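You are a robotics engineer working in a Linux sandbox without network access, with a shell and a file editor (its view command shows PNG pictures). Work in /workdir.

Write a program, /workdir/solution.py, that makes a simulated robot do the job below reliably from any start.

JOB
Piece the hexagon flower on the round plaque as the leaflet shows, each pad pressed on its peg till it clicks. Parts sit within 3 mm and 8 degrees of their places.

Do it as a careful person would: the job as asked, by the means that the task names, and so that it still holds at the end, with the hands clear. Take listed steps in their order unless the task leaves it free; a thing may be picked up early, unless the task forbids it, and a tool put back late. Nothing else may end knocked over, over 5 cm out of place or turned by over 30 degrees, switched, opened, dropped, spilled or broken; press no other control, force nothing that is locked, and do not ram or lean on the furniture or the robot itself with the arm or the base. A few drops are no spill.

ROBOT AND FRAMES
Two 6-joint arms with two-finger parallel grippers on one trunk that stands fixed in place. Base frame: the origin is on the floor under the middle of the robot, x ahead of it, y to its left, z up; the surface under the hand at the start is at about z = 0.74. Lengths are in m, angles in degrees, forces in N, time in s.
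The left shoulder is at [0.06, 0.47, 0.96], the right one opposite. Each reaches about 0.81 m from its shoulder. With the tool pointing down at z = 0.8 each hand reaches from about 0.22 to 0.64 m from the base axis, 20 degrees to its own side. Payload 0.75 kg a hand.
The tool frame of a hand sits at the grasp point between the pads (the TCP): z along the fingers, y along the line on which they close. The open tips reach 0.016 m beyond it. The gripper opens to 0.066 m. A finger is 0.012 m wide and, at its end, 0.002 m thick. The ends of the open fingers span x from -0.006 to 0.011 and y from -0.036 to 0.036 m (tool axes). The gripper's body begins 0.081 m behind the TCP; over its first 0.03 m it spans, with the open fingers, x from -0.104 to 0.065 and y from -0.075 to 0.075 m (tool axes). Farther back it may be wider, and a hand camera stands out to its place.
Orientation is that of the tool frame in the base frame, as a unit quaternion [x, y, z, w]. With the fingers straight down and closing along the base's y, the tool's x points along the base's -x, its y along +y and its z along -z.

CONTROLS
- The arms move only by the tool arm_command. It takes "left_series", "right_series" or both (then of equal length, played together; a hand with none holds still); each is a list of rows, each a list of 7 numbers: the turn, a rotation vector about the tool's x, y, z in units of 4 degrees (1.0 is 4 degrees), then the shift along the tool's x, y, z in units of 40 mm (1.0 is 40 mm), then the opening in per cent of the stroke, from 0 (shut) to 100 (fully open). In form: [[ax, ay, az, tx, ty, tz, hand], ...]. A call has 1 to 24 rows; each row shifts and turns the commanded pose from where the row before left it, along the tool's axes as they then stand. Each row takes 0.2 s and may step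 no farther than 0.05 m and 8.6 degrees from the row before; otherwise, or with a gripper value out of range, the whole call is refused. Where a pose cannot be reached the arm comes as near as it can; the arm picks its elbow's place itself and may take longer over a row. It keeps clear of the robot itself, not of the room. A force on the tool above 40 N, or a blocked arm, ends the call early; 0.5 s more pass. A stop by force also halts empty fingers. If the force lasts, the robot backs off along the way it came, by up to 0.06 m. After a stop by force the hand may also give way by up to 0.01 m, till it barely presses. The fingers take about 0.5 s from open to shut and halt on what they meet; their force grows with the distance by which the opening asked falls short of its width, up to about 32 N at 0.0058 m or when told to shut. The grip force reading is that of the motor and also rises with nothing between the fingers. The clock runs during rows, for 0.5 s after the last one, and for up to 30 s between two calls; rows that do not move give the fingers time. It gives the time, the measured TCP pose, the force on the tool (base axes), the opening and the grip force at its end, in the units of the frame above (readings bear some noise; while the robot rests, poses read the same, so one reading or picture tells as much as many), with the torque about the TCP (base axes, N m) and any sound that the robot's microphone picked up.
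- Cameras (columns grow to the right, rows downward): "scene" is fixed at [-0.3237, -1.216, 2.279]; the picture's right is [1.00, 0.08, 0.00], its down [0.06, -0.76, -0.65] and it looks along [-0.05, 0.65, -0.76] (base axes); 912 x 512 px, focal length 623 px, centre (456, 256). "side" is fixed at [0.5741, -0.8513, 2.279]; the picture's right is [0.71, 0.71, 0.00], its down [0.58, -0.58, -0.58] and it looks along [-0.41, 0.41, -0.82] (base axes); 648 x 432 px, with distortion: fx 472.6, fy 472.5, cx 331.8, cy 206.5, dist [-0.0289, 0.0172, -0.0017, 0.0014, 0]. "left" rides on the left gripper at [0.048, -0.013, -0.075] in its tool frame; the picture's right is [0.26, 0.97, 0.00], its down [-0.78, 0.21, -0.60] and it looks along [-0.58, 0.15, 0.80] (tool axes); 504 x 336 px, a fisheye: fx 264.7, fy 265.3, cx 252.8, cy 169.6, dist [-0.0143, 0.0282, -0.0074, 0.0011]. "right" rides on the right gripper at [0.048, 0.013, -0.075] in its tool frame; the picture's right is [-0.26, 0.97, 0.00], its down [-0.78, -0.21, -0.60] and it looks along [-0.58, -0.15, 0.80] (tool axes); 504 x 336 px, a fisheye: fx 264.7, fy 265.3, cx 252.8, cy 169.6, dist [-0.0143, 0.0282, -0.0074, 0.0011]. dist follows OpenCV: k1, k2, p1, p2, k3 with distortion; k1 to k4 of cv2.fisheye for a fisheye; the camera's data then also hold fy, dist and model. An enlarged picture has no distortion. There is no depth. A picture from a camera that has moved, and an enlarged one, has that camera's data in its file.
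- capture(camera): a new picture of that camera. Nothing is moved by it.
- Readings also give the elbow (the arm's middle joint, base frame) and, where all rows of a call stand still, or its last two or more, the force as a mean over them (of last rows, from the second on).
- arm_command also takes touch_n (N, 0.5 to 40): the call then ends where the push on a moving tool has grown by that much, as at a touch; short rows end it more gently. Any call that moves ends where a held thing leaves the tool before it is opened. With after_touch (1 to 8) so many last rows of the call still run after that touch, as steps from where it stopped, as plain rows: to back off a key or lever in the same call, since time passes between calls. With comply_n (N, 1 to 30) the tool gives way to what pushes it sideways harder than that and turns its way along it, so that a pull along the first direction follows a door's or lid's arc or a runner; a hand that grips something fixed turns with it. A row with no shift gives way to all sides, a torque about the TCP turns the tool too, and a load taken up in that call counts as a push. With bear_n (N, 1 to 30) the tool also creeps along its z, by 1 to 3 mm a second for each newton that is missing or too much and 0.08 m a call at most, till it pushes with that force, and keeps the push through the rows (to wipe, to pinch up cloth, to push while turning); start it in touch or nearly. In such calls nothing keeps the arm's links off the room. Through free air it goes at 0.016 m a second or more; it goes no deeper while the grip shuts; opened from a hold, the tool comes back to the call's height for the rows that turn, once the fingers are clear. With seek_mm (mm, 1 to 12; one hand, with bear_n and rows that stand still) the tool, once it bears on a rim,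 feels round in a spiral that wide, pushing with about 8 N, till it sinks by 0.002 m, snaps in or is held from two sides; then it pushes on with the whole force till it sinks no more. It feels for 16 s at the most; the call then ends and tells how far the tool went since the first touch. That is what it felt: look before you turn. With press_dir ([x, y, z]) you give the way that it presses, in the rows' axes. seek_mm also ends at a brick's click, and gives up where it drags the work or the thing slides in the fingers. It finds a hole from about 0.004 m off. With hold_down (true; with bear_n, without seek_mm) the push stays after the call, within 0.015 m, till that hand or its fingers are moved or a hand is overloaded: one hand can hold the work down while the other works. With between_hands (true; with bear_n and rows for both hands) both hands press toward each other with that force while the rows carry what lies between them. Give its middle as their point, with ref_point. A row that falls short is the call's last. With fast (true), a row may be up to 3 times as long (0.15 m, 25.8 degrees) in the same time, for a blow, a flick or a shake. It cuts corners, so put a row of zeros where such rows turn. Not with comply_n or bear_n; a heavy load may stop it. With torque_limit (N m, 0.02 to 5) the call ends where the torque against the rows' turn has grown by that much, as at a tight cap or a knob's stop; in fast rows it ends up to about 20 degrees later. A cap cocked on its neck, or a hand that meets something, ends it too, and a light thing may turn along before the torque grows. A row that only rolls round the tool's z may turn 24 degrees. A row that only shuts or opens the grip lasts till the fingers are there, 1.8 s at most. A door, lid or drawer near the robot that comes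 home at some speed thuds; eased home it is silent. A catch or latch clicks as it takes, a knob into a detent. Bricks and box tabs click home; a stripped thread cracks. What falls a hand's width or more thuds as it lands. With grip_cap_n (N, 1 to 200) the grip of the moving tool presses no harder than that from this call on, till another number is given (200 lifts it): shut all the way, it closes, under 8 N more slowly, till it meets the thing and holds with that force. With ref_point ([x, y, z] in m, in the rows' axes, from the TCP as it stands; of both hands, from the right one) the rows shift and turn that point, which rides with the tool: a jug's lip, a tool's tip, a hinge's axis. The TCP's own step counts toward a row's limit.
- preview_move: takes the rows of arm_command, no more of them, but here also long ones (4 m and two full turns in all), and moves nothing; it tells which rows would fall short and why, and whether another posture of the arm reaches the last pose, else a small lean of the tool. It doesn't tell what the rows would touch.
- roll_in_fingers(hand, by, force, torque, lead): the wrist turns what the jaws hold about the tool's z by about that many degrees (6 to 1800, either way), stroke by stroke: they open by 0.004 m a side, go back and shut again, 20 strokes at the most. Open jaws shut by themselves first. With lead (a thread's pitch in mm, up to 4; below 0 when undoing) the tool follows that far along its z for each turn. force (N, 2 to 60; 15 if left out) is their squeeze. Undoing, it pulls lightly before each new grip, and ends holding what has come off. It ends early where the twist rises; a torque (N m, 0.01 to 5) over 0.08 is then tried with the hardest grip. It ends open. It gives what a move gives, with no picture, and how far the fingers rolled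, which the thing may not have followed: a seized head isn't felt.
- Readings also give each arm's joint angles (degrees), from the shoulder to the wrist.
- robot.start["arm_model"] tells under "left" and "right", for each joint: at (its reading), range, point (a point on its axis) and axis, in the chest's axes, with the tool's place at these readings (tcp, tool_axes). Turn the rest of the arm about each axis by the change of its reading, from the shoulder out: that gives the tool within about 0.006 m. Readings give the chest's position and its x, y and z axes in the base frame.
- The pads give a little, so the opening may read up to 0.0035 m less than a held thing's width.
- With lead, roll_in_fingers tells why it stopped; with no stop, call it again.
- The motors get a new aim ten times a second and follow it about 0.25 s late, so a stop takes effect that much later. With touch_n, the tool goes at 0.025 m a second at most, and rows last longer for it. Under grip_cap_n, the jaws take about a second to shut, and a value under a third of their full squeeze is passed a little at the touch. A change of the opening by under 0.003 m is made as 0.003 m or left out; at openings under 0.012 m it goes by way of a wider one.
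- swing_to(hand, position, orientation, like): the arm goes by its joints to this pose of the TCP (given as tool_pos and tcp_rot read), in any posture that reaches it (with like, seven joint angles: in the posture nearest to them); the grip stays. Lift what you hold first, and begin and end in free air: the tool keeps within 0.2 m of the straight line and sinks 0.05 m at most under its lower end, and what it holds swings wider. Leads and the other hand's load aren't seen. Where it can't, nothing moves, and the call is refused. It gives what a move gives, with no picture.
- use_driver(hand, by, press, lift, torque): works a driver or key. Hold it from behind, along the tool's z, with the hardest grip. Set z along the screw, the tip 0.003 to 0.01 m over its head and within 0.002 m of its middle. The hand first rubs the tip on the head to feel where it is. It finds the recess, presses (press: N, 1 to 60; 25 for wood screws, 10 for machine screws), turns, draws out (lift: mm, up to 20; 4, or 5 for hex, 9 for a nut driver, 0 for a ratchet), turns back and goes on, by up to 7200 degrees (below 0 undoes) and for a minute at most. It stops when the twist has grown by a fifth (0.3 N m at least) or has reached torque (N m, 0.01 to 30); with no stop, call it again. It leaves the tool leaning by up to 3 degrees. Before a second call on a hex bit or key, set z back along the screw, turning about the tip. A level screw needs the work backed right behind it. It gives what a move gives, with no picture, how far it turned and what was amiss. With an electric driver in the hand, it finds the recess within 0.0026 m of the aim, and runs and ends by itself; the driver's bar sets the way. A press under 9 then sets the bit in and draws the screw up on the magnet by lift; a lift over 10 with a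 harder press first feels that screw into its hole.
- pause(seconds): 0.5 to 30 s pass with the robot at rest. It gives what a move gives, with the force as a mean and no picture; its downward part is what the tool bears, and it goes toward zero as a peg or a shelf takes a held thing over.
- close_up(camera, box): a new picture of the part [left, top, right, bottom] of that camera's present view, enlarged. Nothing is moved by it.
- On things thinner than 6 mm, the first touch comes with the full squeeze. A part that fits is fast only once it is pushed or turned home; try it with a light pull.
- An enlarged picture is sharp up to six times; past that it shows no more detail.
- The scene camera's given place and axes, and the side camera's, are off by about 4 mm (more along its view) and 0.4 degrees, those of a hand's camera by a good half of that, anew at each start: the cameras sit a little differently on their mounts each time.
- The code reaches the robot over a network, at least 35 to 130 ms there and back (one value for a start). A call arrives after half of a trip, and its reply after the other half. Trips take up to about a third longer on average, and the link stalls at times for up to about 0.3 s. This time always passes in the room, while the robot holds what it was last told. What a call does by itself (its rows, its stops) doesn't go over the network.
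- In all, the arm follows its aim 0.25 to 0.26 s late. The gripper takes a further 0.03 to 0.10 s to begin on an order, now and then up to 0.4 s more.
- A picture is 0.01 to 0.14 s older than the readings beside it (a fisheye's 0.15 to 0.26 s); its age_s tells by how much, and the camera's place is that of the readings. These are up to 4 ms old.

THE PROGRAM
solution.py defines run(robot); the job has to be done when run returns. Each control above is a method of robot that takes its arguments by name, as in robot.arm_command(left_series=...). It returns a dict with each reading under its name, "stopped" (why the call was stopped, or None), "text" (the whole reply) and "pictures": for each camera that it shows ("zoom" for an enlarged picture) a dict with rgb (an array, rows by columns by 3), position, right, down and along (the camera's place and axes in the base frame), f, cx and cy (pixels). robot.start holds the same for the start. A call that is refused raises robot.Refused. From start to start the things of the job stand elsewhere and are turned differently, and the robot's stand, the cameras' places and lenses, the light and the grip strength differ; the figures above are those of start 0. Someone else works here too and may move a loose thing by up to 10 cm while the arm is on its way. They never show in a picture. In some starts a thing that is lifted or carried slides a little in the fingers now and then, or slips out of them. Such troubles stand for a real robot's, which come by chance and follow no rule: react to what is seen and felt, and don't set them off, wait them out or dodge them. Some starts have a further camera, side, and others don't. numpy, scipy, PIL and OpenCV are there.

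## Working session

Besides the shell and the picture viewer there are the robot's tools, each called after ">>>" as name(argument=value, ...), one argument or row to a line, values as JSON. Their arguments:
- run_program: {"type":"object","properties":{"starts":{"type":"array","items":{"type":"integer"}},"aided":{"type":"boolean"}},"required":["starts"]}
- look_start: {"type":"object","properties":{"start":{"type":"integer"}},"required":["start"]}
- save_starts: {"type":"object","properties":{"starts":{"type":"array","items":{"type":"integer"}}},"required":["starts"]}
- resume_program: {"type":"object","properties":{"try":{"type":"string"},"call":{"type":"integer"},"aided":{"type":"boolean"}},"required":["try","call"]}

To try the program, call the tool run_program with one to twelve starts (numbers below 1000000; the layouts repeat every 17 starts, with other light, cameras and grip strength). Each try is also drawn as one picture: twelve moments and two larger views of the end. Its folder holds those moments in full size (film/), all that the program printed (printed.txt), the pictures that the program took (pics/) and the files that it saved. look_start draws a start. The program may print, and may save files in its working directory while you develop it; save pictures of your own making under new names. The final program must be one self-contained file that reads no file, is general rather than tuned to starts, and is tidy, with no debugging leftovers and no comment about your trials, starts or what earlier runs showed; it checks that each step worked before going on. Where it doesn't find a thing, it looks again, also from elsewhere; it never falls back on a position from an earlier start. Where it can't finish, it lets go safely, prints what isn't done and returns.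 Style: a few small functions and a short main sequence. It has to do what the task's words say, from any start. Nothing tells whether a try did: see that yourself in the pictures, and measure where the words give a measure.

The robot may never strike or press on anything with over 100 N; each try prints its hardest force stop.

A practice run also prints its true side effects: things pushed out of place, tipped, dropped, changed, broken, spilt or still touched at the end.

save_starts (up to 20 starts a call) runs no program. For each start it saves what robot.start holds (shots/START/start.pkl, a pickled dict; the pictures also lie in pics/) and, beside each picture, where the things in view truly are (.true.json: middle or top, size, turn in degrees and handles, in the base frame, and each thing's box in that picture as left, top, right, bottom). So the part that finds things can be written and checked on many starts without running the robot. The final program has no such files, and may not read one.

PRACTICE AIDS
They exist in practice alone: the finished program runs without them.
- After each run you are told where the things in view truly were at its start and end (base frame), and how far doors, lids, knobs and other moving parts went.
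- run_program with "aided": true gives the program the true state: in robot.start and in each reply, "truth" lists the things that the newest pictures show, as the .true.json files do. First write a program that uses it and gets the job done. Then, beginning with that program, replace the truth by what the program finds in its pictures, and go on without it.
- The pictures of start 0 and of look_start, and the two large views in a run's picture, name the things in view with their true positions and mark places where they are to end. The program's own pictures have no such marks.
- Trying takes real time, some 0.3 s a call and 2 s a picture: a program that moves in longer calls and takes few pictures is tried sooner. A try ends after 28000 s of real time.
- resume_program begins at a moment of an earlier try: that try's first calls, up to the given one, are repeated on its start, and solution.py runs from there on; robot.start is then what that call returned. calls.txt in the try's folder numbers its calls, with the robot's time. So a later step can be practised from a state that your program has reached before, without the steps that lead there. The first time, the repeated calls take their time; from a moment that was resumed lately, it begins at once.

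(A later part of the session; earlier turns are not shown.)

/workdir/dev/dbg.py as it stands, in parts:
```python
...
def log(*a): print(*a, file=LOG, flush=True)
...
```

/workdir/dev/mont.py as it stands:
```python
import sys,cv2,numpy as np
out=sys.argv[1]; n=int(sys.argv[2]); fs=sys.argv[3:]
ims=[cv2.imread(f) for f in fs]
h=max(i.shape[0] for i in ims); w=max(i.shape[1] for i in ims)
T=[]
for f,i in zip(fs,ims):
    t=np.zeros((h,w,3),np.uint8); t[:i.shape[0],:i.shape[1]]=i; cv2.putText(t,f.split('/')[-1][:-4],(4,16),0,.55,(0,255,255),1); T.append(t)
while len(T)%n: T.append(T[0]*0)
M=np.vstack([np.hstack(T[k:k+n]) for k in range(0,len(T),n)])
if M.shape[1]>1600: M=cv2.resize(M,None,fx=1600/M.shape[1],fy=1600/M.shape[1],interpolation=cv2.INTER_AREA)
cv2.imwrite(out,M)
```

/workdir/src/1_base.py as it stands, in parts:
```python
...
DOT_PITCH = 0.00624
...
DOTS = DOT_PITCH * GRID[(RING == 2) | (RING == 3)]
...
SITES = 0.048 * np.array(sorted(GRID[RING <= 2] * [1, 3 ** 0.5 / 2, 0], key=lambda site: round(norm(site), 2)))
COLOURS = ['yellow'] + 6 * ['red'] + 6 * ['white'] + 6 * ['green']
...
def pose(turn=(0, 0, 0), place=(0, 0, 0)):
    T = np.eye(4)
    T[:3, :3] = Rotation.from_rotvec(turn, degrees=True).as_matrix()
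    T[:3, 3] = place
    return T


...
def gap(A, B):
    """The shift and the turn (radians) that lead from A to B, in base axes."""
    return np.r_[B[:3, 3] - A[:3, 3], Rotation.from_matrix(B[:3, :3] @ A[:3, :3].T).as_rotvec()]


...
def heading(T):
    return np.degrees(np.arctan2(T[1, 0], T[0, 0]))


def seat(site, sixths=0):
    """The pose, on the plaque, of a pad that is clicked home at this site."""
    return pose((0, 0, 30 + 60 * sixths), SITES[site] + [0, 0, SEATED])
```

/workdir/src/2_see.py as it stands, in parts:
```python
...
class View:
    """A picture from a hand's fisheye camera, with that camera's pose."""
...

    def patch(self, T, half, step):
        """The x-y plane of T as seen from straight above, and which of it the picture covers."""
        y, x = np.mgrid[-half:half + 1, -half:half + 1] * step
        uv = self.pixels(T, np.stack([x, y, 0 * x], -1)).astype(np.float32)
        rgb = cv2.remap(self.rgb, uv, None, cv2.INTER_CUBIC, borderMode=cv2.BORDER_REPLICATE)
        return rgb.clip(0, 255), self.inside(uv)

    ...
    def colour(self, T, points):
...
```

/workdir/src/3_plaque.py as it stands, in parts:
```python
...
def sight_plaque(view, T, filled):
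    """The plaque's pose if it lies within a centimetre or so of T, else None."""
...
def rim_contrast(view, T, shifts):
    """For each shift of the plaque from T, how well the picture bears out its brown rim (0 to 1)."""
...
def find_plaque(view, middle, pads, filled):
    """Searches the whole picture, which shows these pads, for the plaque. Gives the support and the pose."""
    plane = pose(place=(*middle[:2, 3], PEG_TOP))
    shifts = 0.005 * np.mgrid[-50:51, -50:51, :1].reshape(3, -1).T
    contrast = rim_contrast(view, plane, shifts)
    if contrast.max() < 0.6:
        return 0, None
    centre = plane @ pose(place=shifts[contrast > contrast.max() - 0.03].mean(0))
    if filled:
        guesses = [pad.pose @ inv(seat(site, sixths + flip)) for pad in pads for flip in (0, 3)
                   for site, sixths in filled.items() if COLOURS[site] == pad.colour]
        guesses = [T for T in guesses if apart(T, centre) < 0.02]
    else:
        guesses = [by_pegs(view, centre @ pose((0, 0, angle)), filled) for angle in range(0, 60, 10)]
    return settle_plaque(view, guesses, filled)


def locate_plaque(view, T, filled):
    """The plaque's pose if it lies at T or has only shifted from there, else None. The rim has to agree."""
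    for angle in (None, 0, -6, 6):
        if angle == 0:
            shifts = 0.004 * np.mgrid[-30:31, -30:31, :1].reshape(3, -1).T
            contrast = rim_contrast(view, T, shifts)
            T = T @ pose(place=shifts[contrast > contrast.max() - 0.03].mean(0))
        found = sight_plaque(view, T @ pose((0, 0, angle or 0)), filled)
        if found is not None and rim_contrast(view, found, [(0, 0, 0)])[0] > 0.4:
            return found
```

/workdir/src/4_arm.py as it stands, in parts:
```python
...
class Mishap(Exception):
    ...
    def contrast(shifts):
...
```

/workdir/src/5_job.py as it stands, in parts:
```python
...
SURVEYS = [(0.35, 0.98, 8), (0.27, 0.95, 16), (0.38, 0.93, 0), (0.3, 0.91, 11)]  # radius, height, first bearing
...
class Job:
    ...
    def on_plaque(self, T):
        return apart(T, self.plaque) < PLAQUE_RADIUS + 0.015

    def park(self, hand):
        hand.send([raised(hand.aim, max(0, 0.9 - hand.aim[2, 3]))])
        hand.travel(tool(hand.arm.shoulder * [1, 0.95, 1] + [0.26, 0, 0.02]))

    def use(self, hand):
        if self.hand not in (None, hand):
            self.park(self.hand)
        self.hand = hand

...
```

```bash
cd /workdir && cat src/5_job.py dev/dbg.py
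```

```text
# ---------------------------------------------------------------- the job

# The ways to hold a knob, in the pad's frame. A tilted hand reaches farther.
GRASPS = np.array([[tool((0, 0, 0.002 + 0.005 * abs(np.sin(np.radians(tilt)))), yaw, tilt) @ pose(place=-TIP)
                    for yaw in range(0, 360, 15)] for tilt in (-10, 0, 8, 15, 21, 26, 31, 36)])
FRONT = np.array([-0.104, 0, -0.095, 1])  # the part of the hand that stands out farthest, in tool axes
BACK = np.array([(0.065, 0, -0.08, 1), (0.03, 0.075, -0.08, 1), (0.03, -0.075, -0.08, 1)])
TRUNK_FRONT = 0.17
LOOK_HEIGHT = 0.07
RELAY_COST = 4
SURVEYS = [(0.35, 0.98, 8), (0.27, 0.95, 16), (0.38, 0.93, 0), (0.3, 0.91, 11)]  # radius, height, first bearing

Move = namedtuple('Move', 'cost hand pad grasp site spot')


class Job:
    """What is known of the things, and the steps that are done with them."""

    def __init__(self, robot):
        self.hands = [Hand(robot, side) for side in ('left', 'right')]
        self.hand = None  # the hand that is out over the table
        self.held = None  # the pad in that hand, with its pose in tool axes
        self.plaque, self.filled = None, {}  # filled: how each seated pad is turned, by its site
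        self.pads, self.spots = [], []  # loose pads, and flat places that pads have left
        self.leaflet = np.inf  # the foot of the leaflet's stand lies no nearer than this x
        self.unsure, self.surveys, self.mishaps = True, 0, 0

    def next_sites(self):
        """The empty sites of the leaflet's present step."""
        empty = [site for site in range(len(SITES)) if site not in self.filled]
        return [site for site in empty if COLOURS[site] == COLOURS[empty[0]]]

    def next_pads(self):
        return [pad for pad in self.pads if pad.colour == COLOURS[self.next_sites()[0]]]

    def on_plaque(self, T):
        return apart(T, self.plaque) < PLAQUE_RADIUS + 0.015

    def park(self, hand):
        hand.send([raised(hand.aim, max(0, 0.9 - hand.aim[2, 3]))])
        hand.travel(tool(hand.arm.shoulder * [1, 0.95, 1] + [0.26, 0, 0.02]))

    def use(self, hand):
        if self.hand not in (None, hand):
            self.park(self.hand)
        self.hand = hand

    # ---- finding things

    def survey(self):
        """Looks over the whole table with both hands, each time from other places."""
        radius, height, first = SURVEYS[self.surveys % len(SURVEYS)]
        self.surveys += 1
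        sights = []
        for hand in sorted(self.hands, key=lambda hand: hand is not self.hand):
            self.use(hand)
            hand.grip = OPEN
            for bearing in np.arange(first, -76, -16) * np.sign(hand.arm.shoulder[1]):
                turned = pose((0, 0, bearing), hand.arm.shoulder * [1, 1, 0])
                hand.travel(turned @ tool((radius, 0, height), 0, -25))
                view, middle = hand.look(), turned @ pose(place=(radius + 0.1, 0, PAD_TOP))
                pads = find_pads(view, middle, 0.28)
                if len(pads) > 2:
                    fix = hand.level(view, np.median([pad.pose[:3, 2] for pad in pads], axis=0))
                    pads = [pad._replace(pose=fix @ pad.pose) for pad in pads]
                sights.append((view, pads, *find_plaque(view, middle, pads, self.filled)))
        *_, support, plaque = max(sights, key=lambda sight: sight[2])
        if support < 25:
            raise Mishap('the plaque was not found')
        self.plaque, self.leaflet = plaque, min(self.leaflet, plaque[0, 3] + PLAQUE_RADIUS + 0.04)
        loose = [pad for view, pads, *_ in sights for pad in self.loose_pads(view, pads)]
        for pad in sorted(loose, key=lambda pad: pad.score):
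            self.note(pad)
        self.unsure = False

    def loose_pads(self, view, pads):
        """Those of the pads in a picture that are not seated on the plaque."""
        beside = [pad for pad in pads if not self.on_plaque(pad.pose)]
        plaque = None if len(beside) == len(pads) else locate_plaque(view, self.plaque, self.filled)
        if plaque is None:
            return beside
        seats = [plaque @ seat(site) for site in self.filled]
        return [pad for pad in pads if all(norm(gap(pad.pose, S)[:3]) > 0.009 for S in seats)]

    def note(self, pad):
        self.forget(pad)
        self.pads.append(pad)
        self.spots = [spot for spot in self.spots if apart(spot, pad.pose) > 0.06]

    def forget(self, pad):
        self.pads = [other for other in self.pads if apart(other.pose, pad.pose) > 0.035 or other.colour != pad.colour]

    def look_at_pad(self, known):
        """Finds the pad again from close by."""
        view = self.hand.look()
        pads = find_pads(view, known.pose, 0.05)
        pads = self.loose_pads(view, [pad for pad in pads if pad.colour == known.colour and apart(pad.pose, known.pose) < 0.035])
        self.forget(known)
        if not pads:
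            self.unsure = True
            raise Mishap(f'a {known.colour} pad is not where it was')
        T = pads[0].pose
        T = T @ pose((0, 0, 180 * round(heading(inv(T) @ known.pose) / 180)))
        if lean(known.pose) < 5 and lean(T) < 7:
            T = self.hand.level(view, T[:3, 2]) @ T
        self.note(known._replace(pose=T))
        if abs(heading(inv(T) @ known.pose)) > 20:
            raise Mishap(f'a {known.colour} pad has turned')
        return known._replace(pose=T)

    def look_at_plaque(self, view):
        plaque = locate_plaque(view, self.plaque, self.filled)
        if plaque is None or lean(plaque) > 10:
            self.unsure = True
            raise Mishap('the plaque is not where it was')
        self.plaque = self.hand.level(view, plaque[:3, 2]) @ plaque

    def look_at_held(self, view):
        """Measures how the pad lies in the fingers now."""
        hand, colour = self.hand, self.held.colour
        for swings in ((0,), (-24, -12, 12, 24)):
            planes = [hand.at @ pose((0, swing, 0), (0, 0, 0.008)) @ pose(place=(0, 0, -0.008)) @ self.held.pose for swing in swings]
            guesses = [(0, planes[0])] + [guess for T in planes for guess in match_dots(view, T, colour, 8, 3, turn=30)]
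            pad = best_pad(view, guesses, colour, 6)
            if hand.holding and pad and pad.score > 10 and abs((inv(hand.at) @ pad.pose)[1, 3]) < 0.003:
                self.held = pad._replace(pose=inv(hand.at) @ pad.pose)
                return
        raise Mishap(f'the {colour} pad is not well in the fingers')

    # ---- planning

    def costs(self, hand, tools, site=None):
        """How ill these tool poses suit the hand, the room around it and, at a site, its camera's view of the plaque."""
        front, back = tools @ FRONT, (tools @ BACK.T)[..., 0, :].min(-1)
        cost = (hand.arm.awkwardness(tools) + ((TRUNK_FRONT - back) / 0.015).clip(0) ** 2
                + ((front[..., 0] - self.leaflet - 0.5 * (front[..., 2] - PAD_TOP)) / 0.015).clip(0) ** 2)
        if site is not None:
            outward = self.plaque[:3, :3] @ SITES[site] / norm(SITES[-1])
            cost += 2 * (tools[..., :3, 0] @ outward + 0.2).clip(0) ** 2
        return cost

    def best_move(self, pad, site=None, spot=None):
        """The best hand and grasp to bring the pad to a site or a spot. After mishaps, chance has a say in it."""
        goal, moves = spot if site is None else self.plaque @ seat(site), []
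        for hand in self.hands:
            put = self.costs(hand, goal @ GRASPS, site).reshape(len(GRASPS), 6, -1).min(1)
            cost = self.costs(hand, pad.pose @ GRASPS) + np.tile(put, 6) + self.mishaps * np.random.rand(*GRASPS.shape[:2])
            moves.append(Move(cost.min(), hand, pad, GRASPS.reshape(-1, 4, 4)[cost.argmin()], site, spot))
        return min(moves, key=lambda move: move.cost)

    def plan(self):
        """Shares the pads out among the sites, by way of a spot where need be, and gives the move to begin with."""
        pads, sites = self.next_pads(), self.next_sites()
        onward = [[self.best_move(Pad(spot, None, 0), site).cost for spot in self.spots] for site in sites]
        moves = []
        for pad in pads:
            relays = [self.best_move(pad, spot=spot) for spot in self.spots]
            moves.append([min([self.best_move(pad, site)]
                              + [move._replace(cost=move.cost + RELAY_COST + cost) for move, cost in zip(relays, costs)],
                              key=lambda move: move.cost) for site, costs in zip(sites, onward)])
        costs = np.reshape([[min(move.cost, 100) for move in row] for row in moves], (len(pads), len(sites)))
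        chosen = [moves[i][j] for i, j in zip(*linear_sum_assignment(costs)) if costs[i, j] < 100]
        if not chosen:
            self.unsure = True
            raise Mishap(f'no {COLOURS[sites[0]]} pad can be brought to its peg')
        return min(chosen, key=lambda move: move.cost - 100 * self.on_plaque(move.pad.pose))

    def easiest_turn(self, goal, site=None):
        """By how many sixths of a turn the held pad is best turned at the goal, and what that costs."""
        tools = np.array([goal @ pose((0, 0, 60 * sixths)) @ inv(self.held.pose) for sixths in range(6)])
        costs = self.costs(self.hand, tools, site)
        return int(costs.argmin()), costs.min()

    # ---- handling pads

    def take(self, hand, pad, grasp):
        self.use(hand)
        hand.grip = AJAR
        hand.travel(drawn_back(pad.pose @ grasp, LOOK_HEIGHT))
        pad = self.look_at_pad(pad)
        hand.travel(drawn_back(pad.pose @ grasp, 0.028), step=0.02)
        hand.settle(drawn_back(pad.pose @ grasp, 0.028), 0.002, tries=2)
        pad = self.look_at_pad(pad)
        hand.settle(drawn_back(pad.pose @ grasp, 0.008), 0.0015, tries=3)
        if hand.settle(pad.pose @ grasp, 0.001) > 0.003:
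            raise Mishap(f'the {hand.side} hand does not get to the knob')
        hand.set_grip(SHUT)
        if not hand.holding:
            raise Mishap('the fingers missed the knob')
        self.forget(pad)
        self.held = pad._replace(pose=inv(grasp))
        if lean(pad.pose) < 3 and not self.on_plaque(pad.pose):
            self.spots.append(pad.pose)
        hand.send([raised(hand.aim, LOOK_HEIGHT)], step=0.02)

    def let_go(self):
        self.hand.set_grip(AJAR)
        self.held = None
        self.hand.send([raised(self.hand.aim, 0.035)], step=0.02)

    def set_down(self, spot):
        """Lays the held pad on a spot, after a look at whether that is still free."""
        hand = self.hand
        goal = spot @ pose((0, 0, 60 * self.easiest_turn(spot)[0])) @ inv(self.held.pose)
        hand.travel(drawn_back(goal, LOOK_HEIGHT))
        pads = [pad for pad in find_pads(hand.look(), spot, 0.08) if pad.pose[2, 3] < spot[2, 3] + 0.02]
        if any(apart(pad.pose, spot) < 0.055 for pad in pads) or self.on_plaque(spot):
            self.spots = [other for other in self.spots if other is not spot]
            raise Mishap('the spot for the pad is not free')
        hand.travel(raised(goal, 0.035), step=0.02)
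        hand.settle(raised(goal, 0.014), 0.002, tries=3)
        for height in np.arange(0.008, -0.02, -0.004):
            hand.nudge(raised(goal, height))
            if hand.at[2, 3] > goal[2, 3] + height + 0.0035:
                break
        self.note(self.held._replace(pose=hand.at @ self.held.pose))
        self.let_go()

    def press(self, goal):
        """Lowers the held pad between its neighbours onto the peg and presses ever harder. True once it clicks."""
        hand = self.hand
        hand.clicked = False
        hand.settle(raised(goal, 0.014), 0.0008)
        hand.settle(raised(goal, 0.008), 0.0008, tries=3)
        hand.nudge(goal)
        aim = hand.aim
        for force in (8, 15, 21, 26, 31, 35):
            pushed = hand.send([hand.pushing(aim, force)], step=0.008)
            if hand.clicked or not pushed or hand.at[2, 3] - goal[2, 3] > 0.65 * (PERCHED - SEATED):
                break
        hand.send([aim], step=0.015)
        return hand.clicked

    def put_on_peg(self, site):
        hand, sixths = self.hand, self.easiest_turn(self.plaque @ seat(site), site)[0]

        def look():
            view = hand.look()
            self.look_at_plaque(view)
            self.look_at_held(view)
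            return self.plaque @ seat(site, sixths) @ inv(self.held.pose)

        hand.travel(drawn_back(self.plaque @ seat(site, sixths) @ inv(self.held.pose), LOOK_HEIGHT))
        goal = look()
        for _ in range(6):
            if self.costs(hand, goal) == np.inf:
                raise Mishap('the peg is out of reach')
            if apart(hand.at, goal) > 0.008:
                hand.travel(raised(goal, 0.04), step=0.02)
            hand.settle(raised(goal, 0.02), 0.0015, tries=3)
            goal = look()
            if apart(hand.at, goal) < 0.004 and self.press(goal):
                self.let_go()
                return self.confirm(site, sixths, goal)
        raise Mishap('the pad does not click')

    def confirm(self, site, sixths, goal):
        """Checks by sight that the pad which has clicked sits in its place."""
        self.filled[site] = sixths
        for height in (LOOK_HEIGHT, 0.12):
            self.hand.travel(drawn_back(goal, height))
            view = self.hand.look()
            self.look_at_plaque(view)
            pad = refine_pad(view, self.plaque @ seat(site, sixths), COLOURS[site], 10)
            if pad and norm(gap(pad.pose, self.plaque @ seat(site))[:3]) < 0.002:
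                return
        del self.filled[site]
        self.unsure = True
        raise Mishap('the pad does not sit on its peg')

    def recover(self):
        """Gets the working hand empty and up, laying down what it holds."""
        hand = self.hand
        for _ in range(3):
            try:
                hand.send([raised(hand.aim, max(0, 0.85 - hand.aim[2, 3]))], step=0.02, rest=2)
                if self.held and hand.holding:
                    self.set_down(min(self.spots, key=lambda spot: self.easiest_turn(spot)[1]))
                    hand.send([raised(hand.aim, 0.04)])
                break
            except Mishap as mishap:
                print(mishap)
        self.unsure |= self.held is not None
        self.held = None
        hand.set_grip(AJAR)

    def step(self):
        if self.unsure or not self.next_pads():
            self.survey()
        move = self.plan()
        self.take(move.hand, move.pad, move.grasp)
        if move.site is None:
            self.set_down(move.spot)
            self.hand.send([raised(self.hand.aim, 0.04)])
        else:
            self.put_on_peg(move.site)
            self.mishaps = 0


def run(robot):
    job = Job(robot)
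    for hand in job.hands:
        job.park(hand)
    while job.next_sites() and job.mishaps < 8:
        try:
            job.step()
        except Mishap as mishap:
            print(mishap)
            job.mishaps += 1
            job.recover()
    job.park(job.hand)
    missing = [COLOURS[site] for site in range(len(SITES)) if site not in job.filled]
    print(f'Not done, still to be pressed on: {", ".join(missing)}' if missing else 'All pads are clicked home.')


# ======== development instrumentation (not part of the final program)
import pickle, time, sys, traceback
np.set_printoptions(precision=1, suppress=True, linewidth=220)
LOG = open('log.txt', 'w'); N = [0]; J = [None]; T0 = time.time(); STAT = dict(press=0, fail=0, stops=0, relays=0); LASTV = [None]
def log(*a): print(*a, file=LOG, flush=True)
def desc(T): return '%s%s' % ((T[:3, 3] * 1e3).round(1), np.r_[np.degrees(T[:2, 2]), heading(T)].round(1))
def wrap(cls, name, after=None, before=None):
    f = getattr(cls, name)
    def g(self, *a, **k):
        if before: before(self, *a, **k)
        r = f(self, *a, **k)
        if after: after(self, r, *a, **k)
        return r
    setattr(cls, name, g)
def _take(h, r, reply):
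    h.reply = reply
    extra = [l for l in reply.get('text', '').split('\n') if l.startswith(('heard', 'stopped', 'row', 'left:', 'right:')) or 'short' in l]
    if extra and 'pictures' in reply and not reply['pictures']: log('      !!', reply['clock'], extra, 'F', reply[h.side + '_contact_force'])
    if reply.get('stopped'): STAT['stops'] += 1
wrap(Hand, 'take', _take)
def _look(h, v):
    N[0] += 1; j = J[0]; LASTV[0] = v
    pic = {k: x for k, x in v.lens.items() if k != 'rgb'}
    ok, png = cv2.imencode('.png', v.lens['rgb'][..., ::-1]); open('%03d.png' % N[0], 'wb').write(png.tobytes())
    pickle.dump(dict(pic=pic, cam=v.camera, at=h.at, plaque=j.plaque, filled=dict(j.filled), held=j.held and tuple(j.held), pads=[tuple(p) for p in j.pads]), open('%03d.pkl' % N[0], 'wb'))
    log('  look %03d' % N[0], h.side, 't=%.0f real=%.0f' % (h.reply['clock'], time.time() - T0), 'q', h.joints.round(0), 'skew', Rotation.from_matrix(h.skew[:3, :3]).as_rotvec(degrees=True))
wrap(Hand, 'look', _look)
wrap(Job, '__init__', lambda j, r, robot: J.__setitem__(0, j))
wrap(Job, 'survey', lambda j, r: log('SURVEY plaque', desc(j.plaque), len(j.pads), 'pads', *['\n     %s %.0f %s' % (p.colour, p.score, desc(p.pose)) for p in sorted(j.pads, key=lambda p: p.colour)]))
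def _plan(j, m):
    STAT['relays'] += m.site is None
    log('PLAN', m.hand.side, m.pad.colour, desc(m.pad.pose), 'tilt %.0f' % lean(m.grasp), 'cost %.1f' % m.cost, 'site', m.site, '' if m.site is not None else desc(m.spot))
wrap(Job, 'plan', _plan)
wrap(Job, 'look_at_pad', lambda j, r, k: log('    pad', desc(r.pose), 'moved', gap(k.pose, r.pose)[:3] * 1e3))
def _plq0(j, v): j.was = j.plaque
wrap(Job, 'look_at_plaque', lambda j, r, v: log('    plaque', desc(j.plaque), 'moved', gap(j.was, j.plaque)[:3] * 1e3, 'support', STAT.get('sup'), 'rim %.2f' % rim_contrast(v, j.plaque, [(0, 0, 0)])[0]), _plq0)
def _held0(j, v): j.washeld = j.held.pose
wrap(Job, 'look_at_held', lambda j, r, v: log('    held %.0f' % j.held.score, desc(j.held.pose), 'change', desc(inv(j.washeld) @ j.held.pose)), _held0)
_sp = settle_plaque
def settle_plaque(*a):
    r = _sp(*a); STAT['sup'] = int(r[0]); return r
def _nudge0(h, T): h.nudges = getattr(h, 'nudges', 0) + 1
wrap(Hand, 'nudge', None, _nudge0)
def _settle0(h, *a, **k): h.nudges = 0
wrap(Hand, 'settle', lambda h, r, T, *a, **k: log('      settle n=%d' % h.nudges, gap(T, h.at)[:3] * 1e3, '%.1f deg' % np.degrees(norm(gap(T, h.at)[3:]))), _settle0)
GOAL = [None]
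wrap(Hand, 'pushing', None, lambda h, aim, force: log('      before %d N: off' % force, gap(GOAL[0], h.at)[:3] * 1e3, 'F', h.reply[h.side + '_contact_force']))
def _press(j, r, goal):
    STAT['press'] += 1; STAT['fail'] += not r; log('    PRESS', r, 'off', gap(goal, j.hand.at)[:3] * 1e3)
wrap(Job, 'press', _press, lambda j, goal: GOAL.__setitem__(0, goal))
def _confirm(j, r, site, sixths, goal):
    pad = refine_pad(LASTV[0], j.plaque @ seat(site, sixths), COLOURS[site], 10)
    log('    SEATED', site, desc(inv(j.plaque @ seat(site, sixths)) @ pad.pose))
wrap(Job, 'confirm', _confirm)
wrap(Job, 'recover', None, lambda j: log('RECOVER', repr(sys.exc_info()[1]), 'pic', N[0], 'width', j.hand.reply[j.hand.side + '_grip_width']))
_run = run
def run(robot):
    try: _run(robot)
    except Exception: log(traceback.format_exc()); print(traceback.format_exc()[-400:])
    print(STAT, 'pics', N[0], 'real %.0f' % (time.time() - T0))
```

```bash
cd /workdir && ls runs/ && ls runs/008*/ | head -20 && grep -nE "PLAN|RECOVER|PRESS|SURVEY|SEATED|!!" runs/008*/log.txt | cut -c1-170 | tail -70; nproc
```

```text
002_start0
003_start0
004_start1
004_start13
004_start15
004_start6
005_start2
006_start2
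007_start2
008_start2
001.pkl
001.png
002.pkl
002.png
003.pkl
003.png
004.pkl
004.png
005.pkl
005.png
006.pkl
006.png
007.pkl
007.png
008.pkl
008.png
009.pkl
009.png
010.pkl
010.png
365:PLAN right white [ 309.  -218.8  758.6][-0.6  0.5 -0.4] tilt 0 cost 4.5 site None [236.7 -73.6 761.3][ 0.  -0.  -1.7]
375:PLAN left white [237.2 -71.4 760.3][-0.2 -0.5 58. ] tilt 8 cost 0.3 site 12 
395:      !! 704.0 ['heard: snap'] F [6.8, -7.7, 20.9]
396:    PRESS True off [ 0.5 -0.4 -0.8]
399:    SEATED 12 [-0.3 -0.1 -0.6][-0.4 -0.7 -0.1]
400:PLAN left green [301.3 371.8 761.5][ 0.6 -2.8 -9.4] tilt 0 cost 0.0 site 18 
418:      !! 736.8 ['heard: snap'] F [0.3, 0.8, 13.9]
419:    PRESS True off [-0.2 -0.  -0.1]
422:    SEATED 18 [-0.1 -0.   0.2][ 0.2 -0.5 -0.1]
423:PLAN left green [396.9 322.5 762. ][ 0.1 -0.4 57. ] tilt 8 cost 0.3 site 17 
441:    PRESS False off [-0.3 -2.3  6.9]
450:      !! 787.3 ['heard: snap'] F [8.4, -5.6, 20.3]
451:    PRESS True off [-0.2  0.2  0.8]
454:    SEATED 17 [0.  0.3 0.8][-0.  -0.3 -0.2]
455:PLAN left green [244.2 526.5 761.4][ 1.   0.3 -9.5] tilt 0 cost 0.3 site 16 
472:RECOVER Mishap('the plaque is not where it was') pic 110 width 0.0154
485:SURVEY plaque [386.9 128.  763.7][-0.5 -0.1 28.1] 4 pads 
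490:PLAN left green [386.9 430.6 762.7][ 1.9 -0.3 -9.4] tilt 0 cost 0.3 site 16 
503:RECOVER Mishap('the plaque is not where it was') pic 125 width 0.0154
518:SURVEY plaque [386.1 127.4 764. ][-0.2  0.2 28.5] 5 pads 
524:PLAN left green [309.6 442.4 761.7][ 1.7  0.2 -9.9] tilt 0 cost 0.5 site 14 
544:      !! 1009.5 ['heard: snap'] F [-3.2, 4.6, 21.5]
545:    PRESS True off [-0.6 -0.8 -0.9]
548:    SEATED 14 [-0.2  0.   0.4][ 0.2  0.2 -0.7]
549:PLAN left green [235.2 456.5 760.8][ 0.2 -0.6 -9.5] tilt 0 cost 0.6 site 16 
562:RECOVER Mishap('the plaque is not where it was') pic 147 width 0.0155
577:SURVEY plaque [386.6 129.3 762.6][ 0. -0. 29.] 6 pads 
584:PLAN left green [305.4 182.8 756.3][ 0.   0.  58.2] tilt 0 cost 0.2 site 13 
586:RECOVER Mishap('a green pad is not where it was') pic 161 width 0.0365
599:SURVEY plaque [385.7 128.8 762.3][ 0.3  0.1 29. ] 5 pads 
605:PLAN left green [465.2 192.8 788.8][18.2  0.8 56.3] tilt 0 cost 0.9 site 15 
607:RECOVER Mishap('a green pad is not where it was') pic 174 width 0.0365
618:SURVEY plaque [385.7 128.7 762.7][ 0.3 -0.  29.1] 4 pads 
623:PLAN left green [388.7 433.9 762.1][ 0.5  1.2 -8.3] tilt 0 cost 0.2 site 16 
636:RECOVER Mishap('the plaque is not where it was') pic 188 width 0.0155
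651:SURVEY plaque [387.6 128.3 764.2][-0.3  0.3 29. ] 5 pads 
657:PLAN left green [388.3 432.7 760.9][-0.7  0.4 -7.8] tilt 10 cost 0.9 site 16 
666:RECOVER Mishap('the plaque is not where it was') pic 204 width 0.0156
681:SURVEY plaque [388.8 129.3 763.9][-0.6 -0.2 28.9] 6 pads 
688:PLAN left green [243.3 530.3 762.4][ 0.3 -0.2 -9.7] tilt 0 cost 0.7 site 16 
707:      !! 1483.3 ['heard: snap'] F [4.7, -1.3, 20.0]
708:    PRESS True off [0.2 0.2 0.3]
711:    SEATED 16 [-0.  -0.1  0.3][-0.9  1.1  0.5]
712:PLAN right green [ 310.6 -142.1  759.4][-1.9  0.   0.7] tilt 10 cost 2.1 site 15 
731:      !! 1528.0 ['heard: snap'] F [-1.7, -0.7, 17.2]
732:    PRESS True off [ 0.1 -0.5 -0.6]
735:    SEATED 15 [-0.   0.  -0.1][0.5 0.  0.7]
736:PLAN right green [ 233.5 -143.3  759.1][0.  1.  0.9] tilt 15 cost 2.2 site 13 
749:RECOVER Mishap('the plaque is not where it was') pic 231 width 0.0154
764:SURVEY plaque [386.3 132.5 760.4][ 0.3 -0.6 29.4] 5 pads 
770:PLAN left green [490.   73.  749.6][ -4.8  14.3 -65.7] tilt 0 cost 0.7 site 13 
772:RECOVER Mishap('a green pad is not where it was') pic 245 width 0.036
783:SURVEY plaque [388.  129.2 763.6][-0.4  0.1 29.5] 4 pads 
788:PLAN right green [ 429.8 -239.8  758.6][  2.5  -1.  -73.4] tilt 15 cost 2.1 site 13 
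797:RECOVER Mishap('the plaque is not where it was') pic 258 width 0.0154
812:SURVEY plaque [388.2 129.9 764.2][-0.3  0.2 29.5] 4 pads 
817:PLAN right green [ 402.3 -129.5  766. ][-2.2 -0.5 16.3] tilt 15 cost 2.9 site 13 
826:RECOVER Mishap('the plaque is not where it was') pic 274 width 0.0154
841:SURVEY plaque [387.6 130.4 762.8][-0.1 -0.  29.5] 6 pads 
848:PLAN left green [491.   72.2 742.4][-23.8  -2.6   3.2] tilt 8 cost 1.8 site 13 
850:RECOVER Mishap('a green pad is not where it was') pic 288 width 0.036
863:SURVEY plaque [386.5 131.  761.3][ 0.3 -0.2 29.4] 5 pads 
869:PLAN right green [ 391.  -132.   758.6][-1.6  0.8 84.2] tilt 15 cost 2.8 site 13 
878:RECOVER Mishap('the plaque is not where it was') pic 303 width 0.0154
891:SURVEY plaque [387.6 129.2 763.3][-0.2  0.1 29.5] 5 pads 
897:PLAN right green [ 432.1 -240.4  759. ][ 0.5 -1.2 46.3] tilt 15 cost 2.1 site 13 
906:RECOVER Mishap('the plaque is not where it was') pic 317 width 0.0154
921:SURVEY plaque [388.  129.9 763.9][-0.2  0.2 29.5] 5 pads 
927:PLAN right green [ 396.1 -131.6  761.5][ -0.3   0.1 -89.7] tilt 15 cost 2.6 site 13 
936:RECOVER Mishap('the plaque is not where it was') pic 333 width 0.0155
2
```

```bash
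cd /workdir && sed -n 423,520p runs/008_start2/log.txt | cut -c1-200
```

```text
PLAN left green [396.9 322.5 762. ][ 0.1 -0.4 57. ] tilt 8 cost 0.3 site 17 
  look 100 left t=745 real=755 q [ 24.  10. 121.   1.  43. -10.] skew [ 0.1 -0.8  0. ]
    pad [398.8 324.4 760.1][ 0.  -0.  56.7] moved [ 1.9  1.9 -2. ]
      settle n=1 [-0.4 -1.   1.4] 0.3 deg
  look 101 left t=748 real=757 q [ 23.  17. 121.   2.  37. -12.] skew [-0.1 -2.2  0. ]
    pad [398.2 324.1 760.6][-0.  -0.  56.8] moved [-0.6 -0.3  0.5]
      settle n=1 [0.  0.7 0.2] 0.1 deg
      settle n=1 [-0.9 -0.3 -1.4] 0.5 deg
  look 102 left t=756 real=763 q [44. 42. 64. -2. 68. 12.] skew [ 0.1 -2.3 -0. ]
    plaque [388.8 129.1 761.1][ 0.  -0.  27.4] moved [ 4.4 -1.8 -0.8] support 77 rim 0.68
    held 19 [ 3.5  0.2 16.7][-7.7 -1.3 89.5] change [0.2 0.4 1.9][-1.3  0.3  0.7]
      settle n=3 [ 0.3 -0.3  2.8] 0.5 deg
  look 103 left t=761 real=769 q [44. 50. 60. -0. 65. 10.] skew [ 0.3 -2.6 -0. ]
    plaque [387.7 129.8 761.1][-0.   0.  27.4] moved [-1.   0.7  0. ] support 53 rim 0.67
    held 20 [ 3.5  0.3 16.6][-6.8 -1.1 89.3] change [ 0.1 -0.   0.1][0.3 0.9 0.2]
      settle n=5 [ 1.9  2.  -3.1] 0.8 deg
      settle n=3 [ 1.3 -4.3  5.8] 1.2 deg
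      before 8 N: off [-0.7 -2.2  7. ] F [-7.1, 5.1, 9.6]
    PRESS False off [-0.3 -2.3  6.9]
      settle n=3 [-0.2 -0.8 -0.2] 0.5 deg
  look 104 left t=776 real=784 q [44. 50. 60. -0. 64. 11.] skew [ 0.6 -1.8 -0.1]
    plaque [387.5 130.1 761.4][-0.   0.  27.4] moved [-0.2  0.3  0.3] support 55 rim 0.64
    held 19 [ 3.6  0.2 16.6][-7.5 -0.7 89.4] change [-0.1  0.1  0. ][ 0.4 -0.7 -0.1]
      settle n=5 [ 0.2 -0.1  1.9] 0.2 deg
      settle n=3 [0.8 0.3 1.1] 0.1 deg
      before 8 N: off [1.1 0.  5.7] F [4.9, -3.6, 9.2]
      before 15 N: off [-0.4  0.   1.6] F [-5.5, 5.3, 12.8]
      !! 787.3 ['heard: snap'] F [8.4, -5.6, 20.3]
    PRESS True off [-0.2  0.2  0.8]
  look 105 left t=793 real=799 q [44. 45. 61. -2. 69. 11.] skew [ 0.7 -1.6 -0.1]
    plaque [388.1 129.9 761.4][ 0.   0.  27.4] moved [ 0.5 -0.2 -0. ] support 92 rim 0.74
    SEATED 17 [0.  0.3 0.8][-0.  -0.3 -0.2]
PLAN left green [244.2 526.5 761.4][ 1.   0.3 -9.5] tilt 0 cost 0.3 site 16 
  look 106 left t=797 real=802 q [-16. -10. 147.  -0.  46. -10.] skew [ 0.4 -1.8 -0.1]
    pad [244.3 529.5 760.4][-0.   0.  -9.7] moved [ 0.1  3.  -1. ]
      settle n=2 [ 0.8 -1.  -1.2] 0.8 deg
  look 107 left t=801 real=805 q [-19.  -2. 151.   3.  33. -16.] skew [-1.5 -1.1 -0.1]
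    pad [244.8 527.4 760.4][-0.  -0.  -9.8] moved [ 0.5 -2.1  0.1]
      settle n=3 [-1.3  0.2 -0.9] 0.7 deg
      settle n=1 [ 0.  -0.2  1.4] 0.9 deg
  look 108 left t=811 real=812 q [ 35.  20. 103.   1.  57.  46.] skew [-1.2 -0.7 -0.1]
    plaque [382.8 129.4 761.2][ 0.  -0.  27.3] moved [-5.3 -0.5 -0.2] support 135 rim 0.43
    held 19 [ 2.9  0.3 18.8][   0.1    0.  -164. ] change [-0.   0.3 -0.8][-0.1 -0.  -1. ]
      settle n=3 [3.2 2.6 1.6] 0.5 deg
  look 109 left t=816 real=818 q [ 36.  26. 104.  -0.  50.  49.] skew [ 0.8 -0.7 -0.1]
    plaque [382.8 129.1 761.8][-0.  -0.  27.3] moved [-0.  -0.3  0.6] support 86 rim 0.45
    held 21 [ 3.   0.3 18.5][  -0.2   -0.1 -164. ] change [-0.1 -0.1  0.3][ 0.3 -0.   0. ]
      settle n=2 [-0.5  0.4  0.5] 0.4 deg
  look 110 left t=820 real=821 q [ 37.  26. 104.  -0.  51.  50.] skew [ 1.  -0.6 -0.1]
RECOVER Mishap('the plaque is not where it was') pic 110 width 0.0154
  look 111 left t=825 real=827 q [  6.  10. 121.  -1.  50.  13.] skew [ 1.  -0.6 -0.1]
      settle n=2 [ 0.5 -1.7 -0.1] 0.9 deg
  look 112 left t=838 real=837 q [ 1. 25. 83. -1. 98.  0.] skew [ 1.  -0.6 -0.1]
  look 113 left t=842 real=840 q [16. 25. 83. -1. 97.  0.] skew [ 1.  -0.6 -0.1]
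  look 114 left t=846 real=844 q [32. 26. 83. -1. 98. -1.] skew [ 0.1 -1.4 -0.5]
  look 115 left t=850 real=850 q [47. 26. 83. -0. 98. -1.] skew [-0.4 -1.6 -0.8]
  look 116 left t=856 real=857 q [64. 26. 83. -0. 98. -1.] skew [-0.4 -1.6 -0.8]
  look 117 right t=865 real=865 q [-0. 25. 84.  1. 96.  0.] skew [ 0.1  0.6 -1. ]
  look 118 right t=868 real=868 q [16. 25. 84.  1. 96.  0.] skew [ 0.1  0.6 -1. ]
  look 119 right t=871 real=871 q [32. 25. 84.  1. 96.  0.] skew [ 0.1  0.6 -1. ]
  look 120 right t=874 real=874 q [48. 25. 84.  0. 96.  0.] skew [ 0.1  0.6 -1. ]
  look 121 right t=877 real=877 q [64. 25. 84.  0. 96.  1.] skew [ 0.1  0.6 -1. ]
SURVEY plaque [386.9 128.  763.7][-0.5 -0.1 28.1] 4 pads 
     green 33 [235.2 456.5 760.8][ 0.2 -0.6 -9.5] 
     green 34 [386.9 430.6 762.7][ 1.9 -0.3 -9.4] 
     green 36 [ 305.7 -141.   760.6][ 1.4 -0.2  0.8] 
     green 37 [ 226.8 -141.   758.8][ 0.6 -2.9  0.9]
PLAN left green [386.9 430.6 762.7][ 1.9 -0.3 -9.4] tilt 0 cost 0.3 site 16 
  look 122 left t=888 real=888 q [  6.  11. 118.   1.  54.  10.] skew [-0.4 -1.6 -0.8]
    pad [388.5 436.  760.5][-0.   0.  -9.3] moved [ 1.6  5.4 -2.2]
      settle n=1 [-0.1  1.6 -0.6] 0.4 deg
  look 123 left t=891 real=890 q [  5.  16. 124.   2.  41.   8.] skew [-1.  -0.9 -0.8]
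    pad [388.3 434.  760.4][ 0.  -0.  -9.2] moved [-0.2 -1.9 -0. ]
      settle n=1 [-0.7  0.9  1.3] 0.9 deg
      settle n=1 [-0.1  0.8  0.2] 0.9 deg
  look 124 left t=898 real=897 q [ 36.  20. 102.   0.  58.  48.] skew [-0.3 -0.9 -0.8]
    plaque [384.  129.2 761.5][ 0. -0. 28.] moved [-2.9  1.2 -2.3] support 136 rim 0.56
    held 18 [ 2.4  0.4 17.5][   0.2    0.3 -165.7] change [0.4 0.5 0.5][-0.2  0.3  0.7]
      settle n=3 [ 0.6 -0.1  0.4] 0.4 deg
  look 125 left t=904 real=902 q [ 36.  27. 104.   0.  51.  47.] skew [ 0.8 -0.7 -0.8]
RECOVER Mishap('the plaque is not where it was') pic 125 width 0.0154
  look 126 left t=909 real=908 q [  6.  -2. 137.  -1.  46.  11.] skew [ 0.8 -0.7 -0.8]
      settle n=1 [ 0.2 -1.8  1.1] 0.2 deg
  look 127 left t=922 real=917 q [-10.  13. 106.  -0.  86.  -0.] skew [ 0.8 -0.7 -0.8]
  look 128 left t=925 real=921 q [  5.  13. 106.  -0.  86.  -1.] skew [ 0.8 -0.7 -0.8]
  look 129 left t=928 real=925 q [ 21.  13. 106.  -1.  86.  -1.] skew [ 0.8 -0.7 -0.8]
  look 130 left t=931 real=928 q [ 37.  13. 106.  -1.  86.  -1.] skew [ 0.8 -0.7 -0.8]
  look 131 left t=938 real=937 q [ 52.  13. 106.  -1.  87.  -1.] skew [ 0.3 -1.7 -1.1]
  look 132 left t=946 real=947 q [ 68.  13. 107.  -1.  87.  -1.] skew [ 0.2 -1.7 -1.1]
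  look 133 right t=954 real=953 q [-11.  12. 108.   1.  84.  -0.] skew [ 0.1  0.6 -1. ]
  look 134 right t=957 real=957 q [  4.  12. 108.   1.  85.  -0.] skew [ 0.1  0.6 -1. ]
  look 135 right t=960 real=960 q [ 21.  12. 108.   1.  85.   0.] skew [ 0.1  0.6 -1. ]
  look 136 right t=963 real=963 q [ 36.  12. 108.   1.  85.   0.] skew [ 0.1  0.6 -1. ]
  look 137 right t=966 real=966 q [ 53.  12. 107.   0.  85.   0.] skew [ 0.1  0.6 -1. ]
  look 138 right t=969 real=969 q [ 68.  12. 107.   0.  85.   0.] skew [ 0.1  0.6 -1. ]
SURVEY plaque [386.1 127.4 764. ][-0.2  0.2 28.5] 5 pads 
     green 33 [235.2 456.5 760.8][ 0.2 -0.6 -9.5] 
     green 31 [ 304.9 -140.3  759.9][ 0.9 -0.8  0.5] 
```

```bash
cd /workdir && python3 dev/mont.py v/a.png 3 runs/008_start2/110.png runs/008_start2/147.png runs/008_start2/231.png runs/008_start2/258.png runs/008_start2/303.png runs/008_start2/333.png
```

```text
(no output)
```

View /workdir/v/a.png

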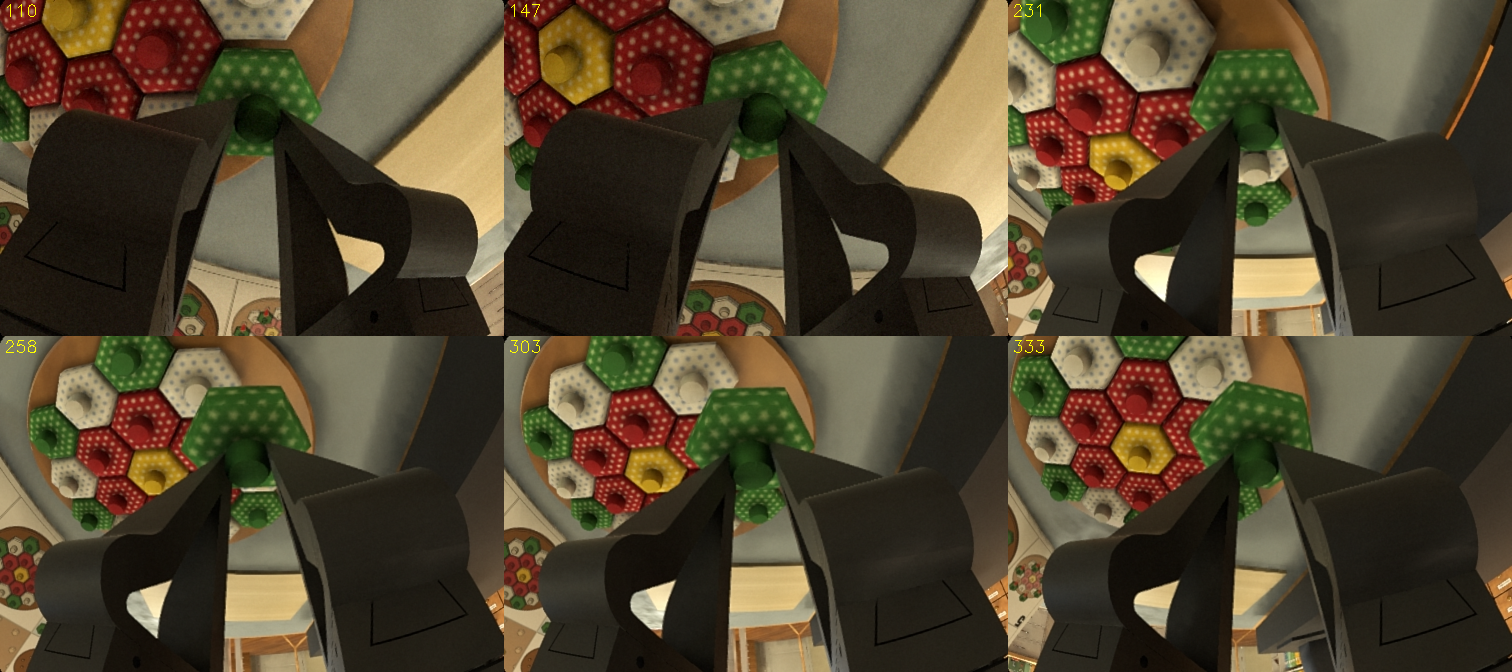

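```bash
cd /workdir && cat > dev/off.py <<'EOF'
"""offline helpers: load(run, n) -> view, state"""
import pickle, glob, re, sys, cv2, numpy as np
src = ''.join(open(f).read() for f in sorted(glob.glob('/workdir/src/[1-5]_*.py')))
exec(src)
np.set_printoptions(precision=2, suppress=True, linewidth=220)
def load(run, n):
    d = glob.glob('/workdir/runs/%s*' % run)[0]
    s = pickle.load(open('%s/%03d.pkl' % (d, n), 'rb'))
    pic = dict(s['pic'], rgb=cv2.imread('%s/%03d.png' % (d, n))[..., ::-1])
    return View(pic, s['cam']), s
def looks(run, key):
    """numbers of the looks whose next log line starts with key"""
    L = open(glob.glob('/workdir/runs/%s*' % run)[0] + '/log.txt').read().split('\n')
    return [int(a.split()[1]) for a, b in zip(L, L[1:]) if a.startswith('  look') and re.match(key, b.strip())]
def desc(T): return '%s%s' % ((T[:3, 3] * 1e3).round(1), np.r_[np.degrees(T[:2, 2]), heading(T)].round(1))
EOF
cat > /tmp/a.py <<'EOF'
exec(open('/workdir/dev/off.py').read())
for n in looks('008', "plaque|RECOVER Mishap\\('the plaque"):
    v, s = load('008', n)
    T = sight_plaque(v, s['plaque'], s['filled'])
    if T is None: print(n, len(s['filled']), None); continue
    c = rim_contrast(v, T, SITES[:7])
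    print(n, len(s['filled']), '%.2f %.2f' % (c[0], c[1:].max()), end=' | ')
EOF
time python3 /tmp/a.py
```

```text
27 0 0.97 0.23 | 28 0 0.94 0.14 | 29 0 0.94 0.18 | 30 1 0.96 0.18 | 33 1 0.89 0.21 | 34 1 0.97 0.16 | 35 2 0.98 0.10 | 38 2 0.97 0.15 | 39 2 0.88 0.17 | 40 3 0.98 0.14 | 43 3 0.97 0.18 | 44 3 0.96 0.25 | 45 4 0.98 0.20 | 48 4 0.92 0.22 | 49 4 0.77 0.20 | 50 5 0.97 0.15 | 53 5 0.97 0.29 | 54 5 0.89 0.53 | 55 6 0.97 0.32 | 58 6 0.84 0.22 | 59 6 0.71 0.23 | 60 7 0.71 0.13 | 63 7 0.69 0.28 | 64 7 0.79 0.31 | 65 8 0.98 0.26 | 68 8 0.75 0.32 | 69 8 0.79 0.10 | 70 9 0.89 0.23 | 73 9 0.75 0.16 | 74 9 0.96 0.16 | 75 9 0.90 0.16 | 76 10 0.94 0.20 | 79 10 0.86 0.28 | 80 10 0.56 0.12 | 81 11 0.82 0.23 | 84 11 0.68 0.23 | 85 11 0.68 0.18 | 86 12 0.90 0.16 | 92 12 0.71 0.22 | 93 12 0.75 0.21 | 94 13 0.98 0.18 | 97 13 0.58 0.29 | 98 13 0.43 0.13 | 99 14 0.90 0.19 | 102 14 0.68 0.32 | 103 14 0.67 0.21 | 104 14 0.64 0.18 | 105 15 0.74 0.14 | 108 15 0.43 0.19 | 109 15 0.45 0.19 | 110 15 0.34 0.14 | 124 15 0.56 0.11 | 125 15 0.25 0.15 | 141 15 0.52 0.22 | 142 15 0.47 0.19 | 143 16 0.93 0.19 | 146 16 0.57 0.18 | 147 16 0.40 0.20 | 187 16 0.44 0.14 | 188 16 0.39 0.17 | 204 16 0.39 0.41 | 220 16 0.75 0.28 | 221 16 0.50 0.19 | 222 17 0.82 0.22 | 225 17 0.76 0.36 | 226 17 0.60 0.10 | 227 18 0.91 0.10 | 230 18 0.43 0.11 | 231 18 0.09 0.26 | 258 18 0.27 0.15 | 274 18 0.31 0.20 | 303 18 0.39 0.16 | 317 18 0.35 0.15 | 333 18 0.23 -0.05 | 
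real	0m59.018s
user	1m7.952s
sys	0m0.136s
```

```bash
cd /workdir && python3 - <<'EOF'
import re
def sub(f, a, b):
    s = open(f).read(); assert s.count(a) == 1, (f, a, s.count(a)); open(f, 'w').write(s.replace(a, b))
f = 'src/3_plaque.py'
sub(f, "if contrast.max() < 0.6:", "if contrast.max() < 0.5:")
sub(f, '''def locate_plaque(view, T, filled):
    """The plaque's pose if it lies at T or has only shifted from there, else None. The rim has to agree."""
''', '''def in_step(view, T, filled):
    """Whether the rim and the seated pads' colours suit the pose T better than any that is whole pegs away."""
    colours = [sum(view.colour(T @ pose(place=shift) @ seat(site), DOTS + [DOT_PITCH / 2, 0, 0]) == COLOURS[site]
                   for site in filled) for shift in SITES]
    return np.argmax(rim_contrast(view, T, SITES) + 0.15 * np.array(colours)) == 0


def locate_plaque(view, T, filled):
    """The plaque's pose if it lies at T or has only shifted from there, else None."""
''')
sub(f, "if found is not None and rim_contrast(view, found, [(0, 0, 0)])[0] > 0.4:", "if found is not None and in_step(view, found, filled):")
f = 'src/5_job.py'
sub(f, '''        seats = [plaque @ seat(site) for site in self.filled]
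        return [pad for pad in pads if all(norm(gap(pad.pose, S)[:3]) > 0.009 for S in seats)]
''', '''        seated = [(COLOURS[site], plaque @ seat(site)) for site in self.filled]
        return beside + [pad for pad in pads if self.on_plaque(pad.pose) and pad.score > 20
                         and all(view.beside(pad.pose, S) > 0.018 for colour, S in seated if colour == pad.colour)]
''')
sub(f, '''        loose = [pad for view''', '''        self.pads = [pad for pad in self.pads if not self.on_plaque(pad.pose)]
        loose = [pad for view''')
sub(f, '''            for bearing in np.arange(first, -76, -16) * np.sign(hand.arm.shoulder[1]):
                turned = pose((0, 0, bearing), hand.arm.shoulder * [1, 1, 0])
''', '''            for radius, bearing in [(0.24, first - 8)] + [(far, bearing) for bearing in range(first, -76, -16)]:
                turned = pose((0, 0, bearing * np.sign(hand.arm.shoulder[1])), hand.arm.shoulder * [1, 1, 0])
''')
sub(f, "radius, height, first = SURVEYS", "far, height, first = SURVEYS")
sub(f, "    job.park(job.hand)\n", "    job.use(None)\n")
f = 'src/2_see.py'
sub(f, '''    def patch(self''', '''    def beside(self, A, B):
        """How far the line of sight to A passes from B."""
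        a, b = A[:3, 3] - self.camera[:3, 3], B[:3, 3] - self.camera[:3, 3]
        return norm(np.cross(a, b)) / norm(a)

    def patch(self''')
EOF
cat > /tmp/a.py <<'EOF'
exec(open('/workdir/dev/off.py').read())
for n in looks('008', "plaque|RECOVER Mishap\\('the plaque")[::2]+[204,231,333]:
    view, s = load('008', n); filled=s['filled']
    T = sight_plaque(view, s['plaque'], s['filled'])
    if T is None: print(n, len(s['filled']), None); continue
    colours = [sum(view.colour(T @ pose(place=shift) @ seat(site), DOTS + [DOT_PITCH / 2, 0, 0]) == COLOURS[site]
                   for site in filled) for shift in SITES]
    c = rim_contrast(view, T, SITES) + 0.15 * np.array(colours)
    print(n, len(s['filled']), '%.2f %.2f' % (c[0], c[1:].max()), end=' | ')
EOF
time python3 /tmp/a.py
```

```text
27 0 0.97 0.23 | 29 0 0.94 0.18 | 33 1 1.04 0.33 | 35 2 1.28 0.41 | 39 2 1.03 0.32 | 43 3 1.27 0.33 | 45 4 1.43 0.35 | 49 4 1.37 0.51 | 53 5 1.57 0.49 | 55 6 1.72 0.54 | 59 6 1.31 0.63 | 63 7 1.59 0.55 | 65 8 2.03 0.71 | 69 8 1.69 0.60 | 73 9 1.80 0.72 | 75 9 1.95 0.71 | 79 10 2.06 0.77 | 81 11 2.17 0.98 | 85 11 1.88 0.77 | 92 12 1.61 0.98 | 94 13 1.88 1.09 | 98 13 1.48 1.07 | 102 14 1.58 0.90 | 104 14 1.54 1.05 | 108 15 1.93 1.14 | 110 15 1.69 0.96 | 125 15 1.60 1.01 | 142 15 2.12 1.23 | 146 16 2.37 1.18 | 187 16 2.24 1.12 | 204 16 1.59 1.08 | 221 16 1.40 1.00 | 225 17 1.36 1.11 | 227 18 1.66 0.97 | 231 18 2.04 1.12 | 274 18 1.81 1.27 | 317 18 1.85 1.18 | 204 16 1.59 1.08 | 231 18 2.04 1.12 | 333 18 2.18 1.33 | 
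real	0m36.391s
user	0m41.025s
sys	0m0.213s
```

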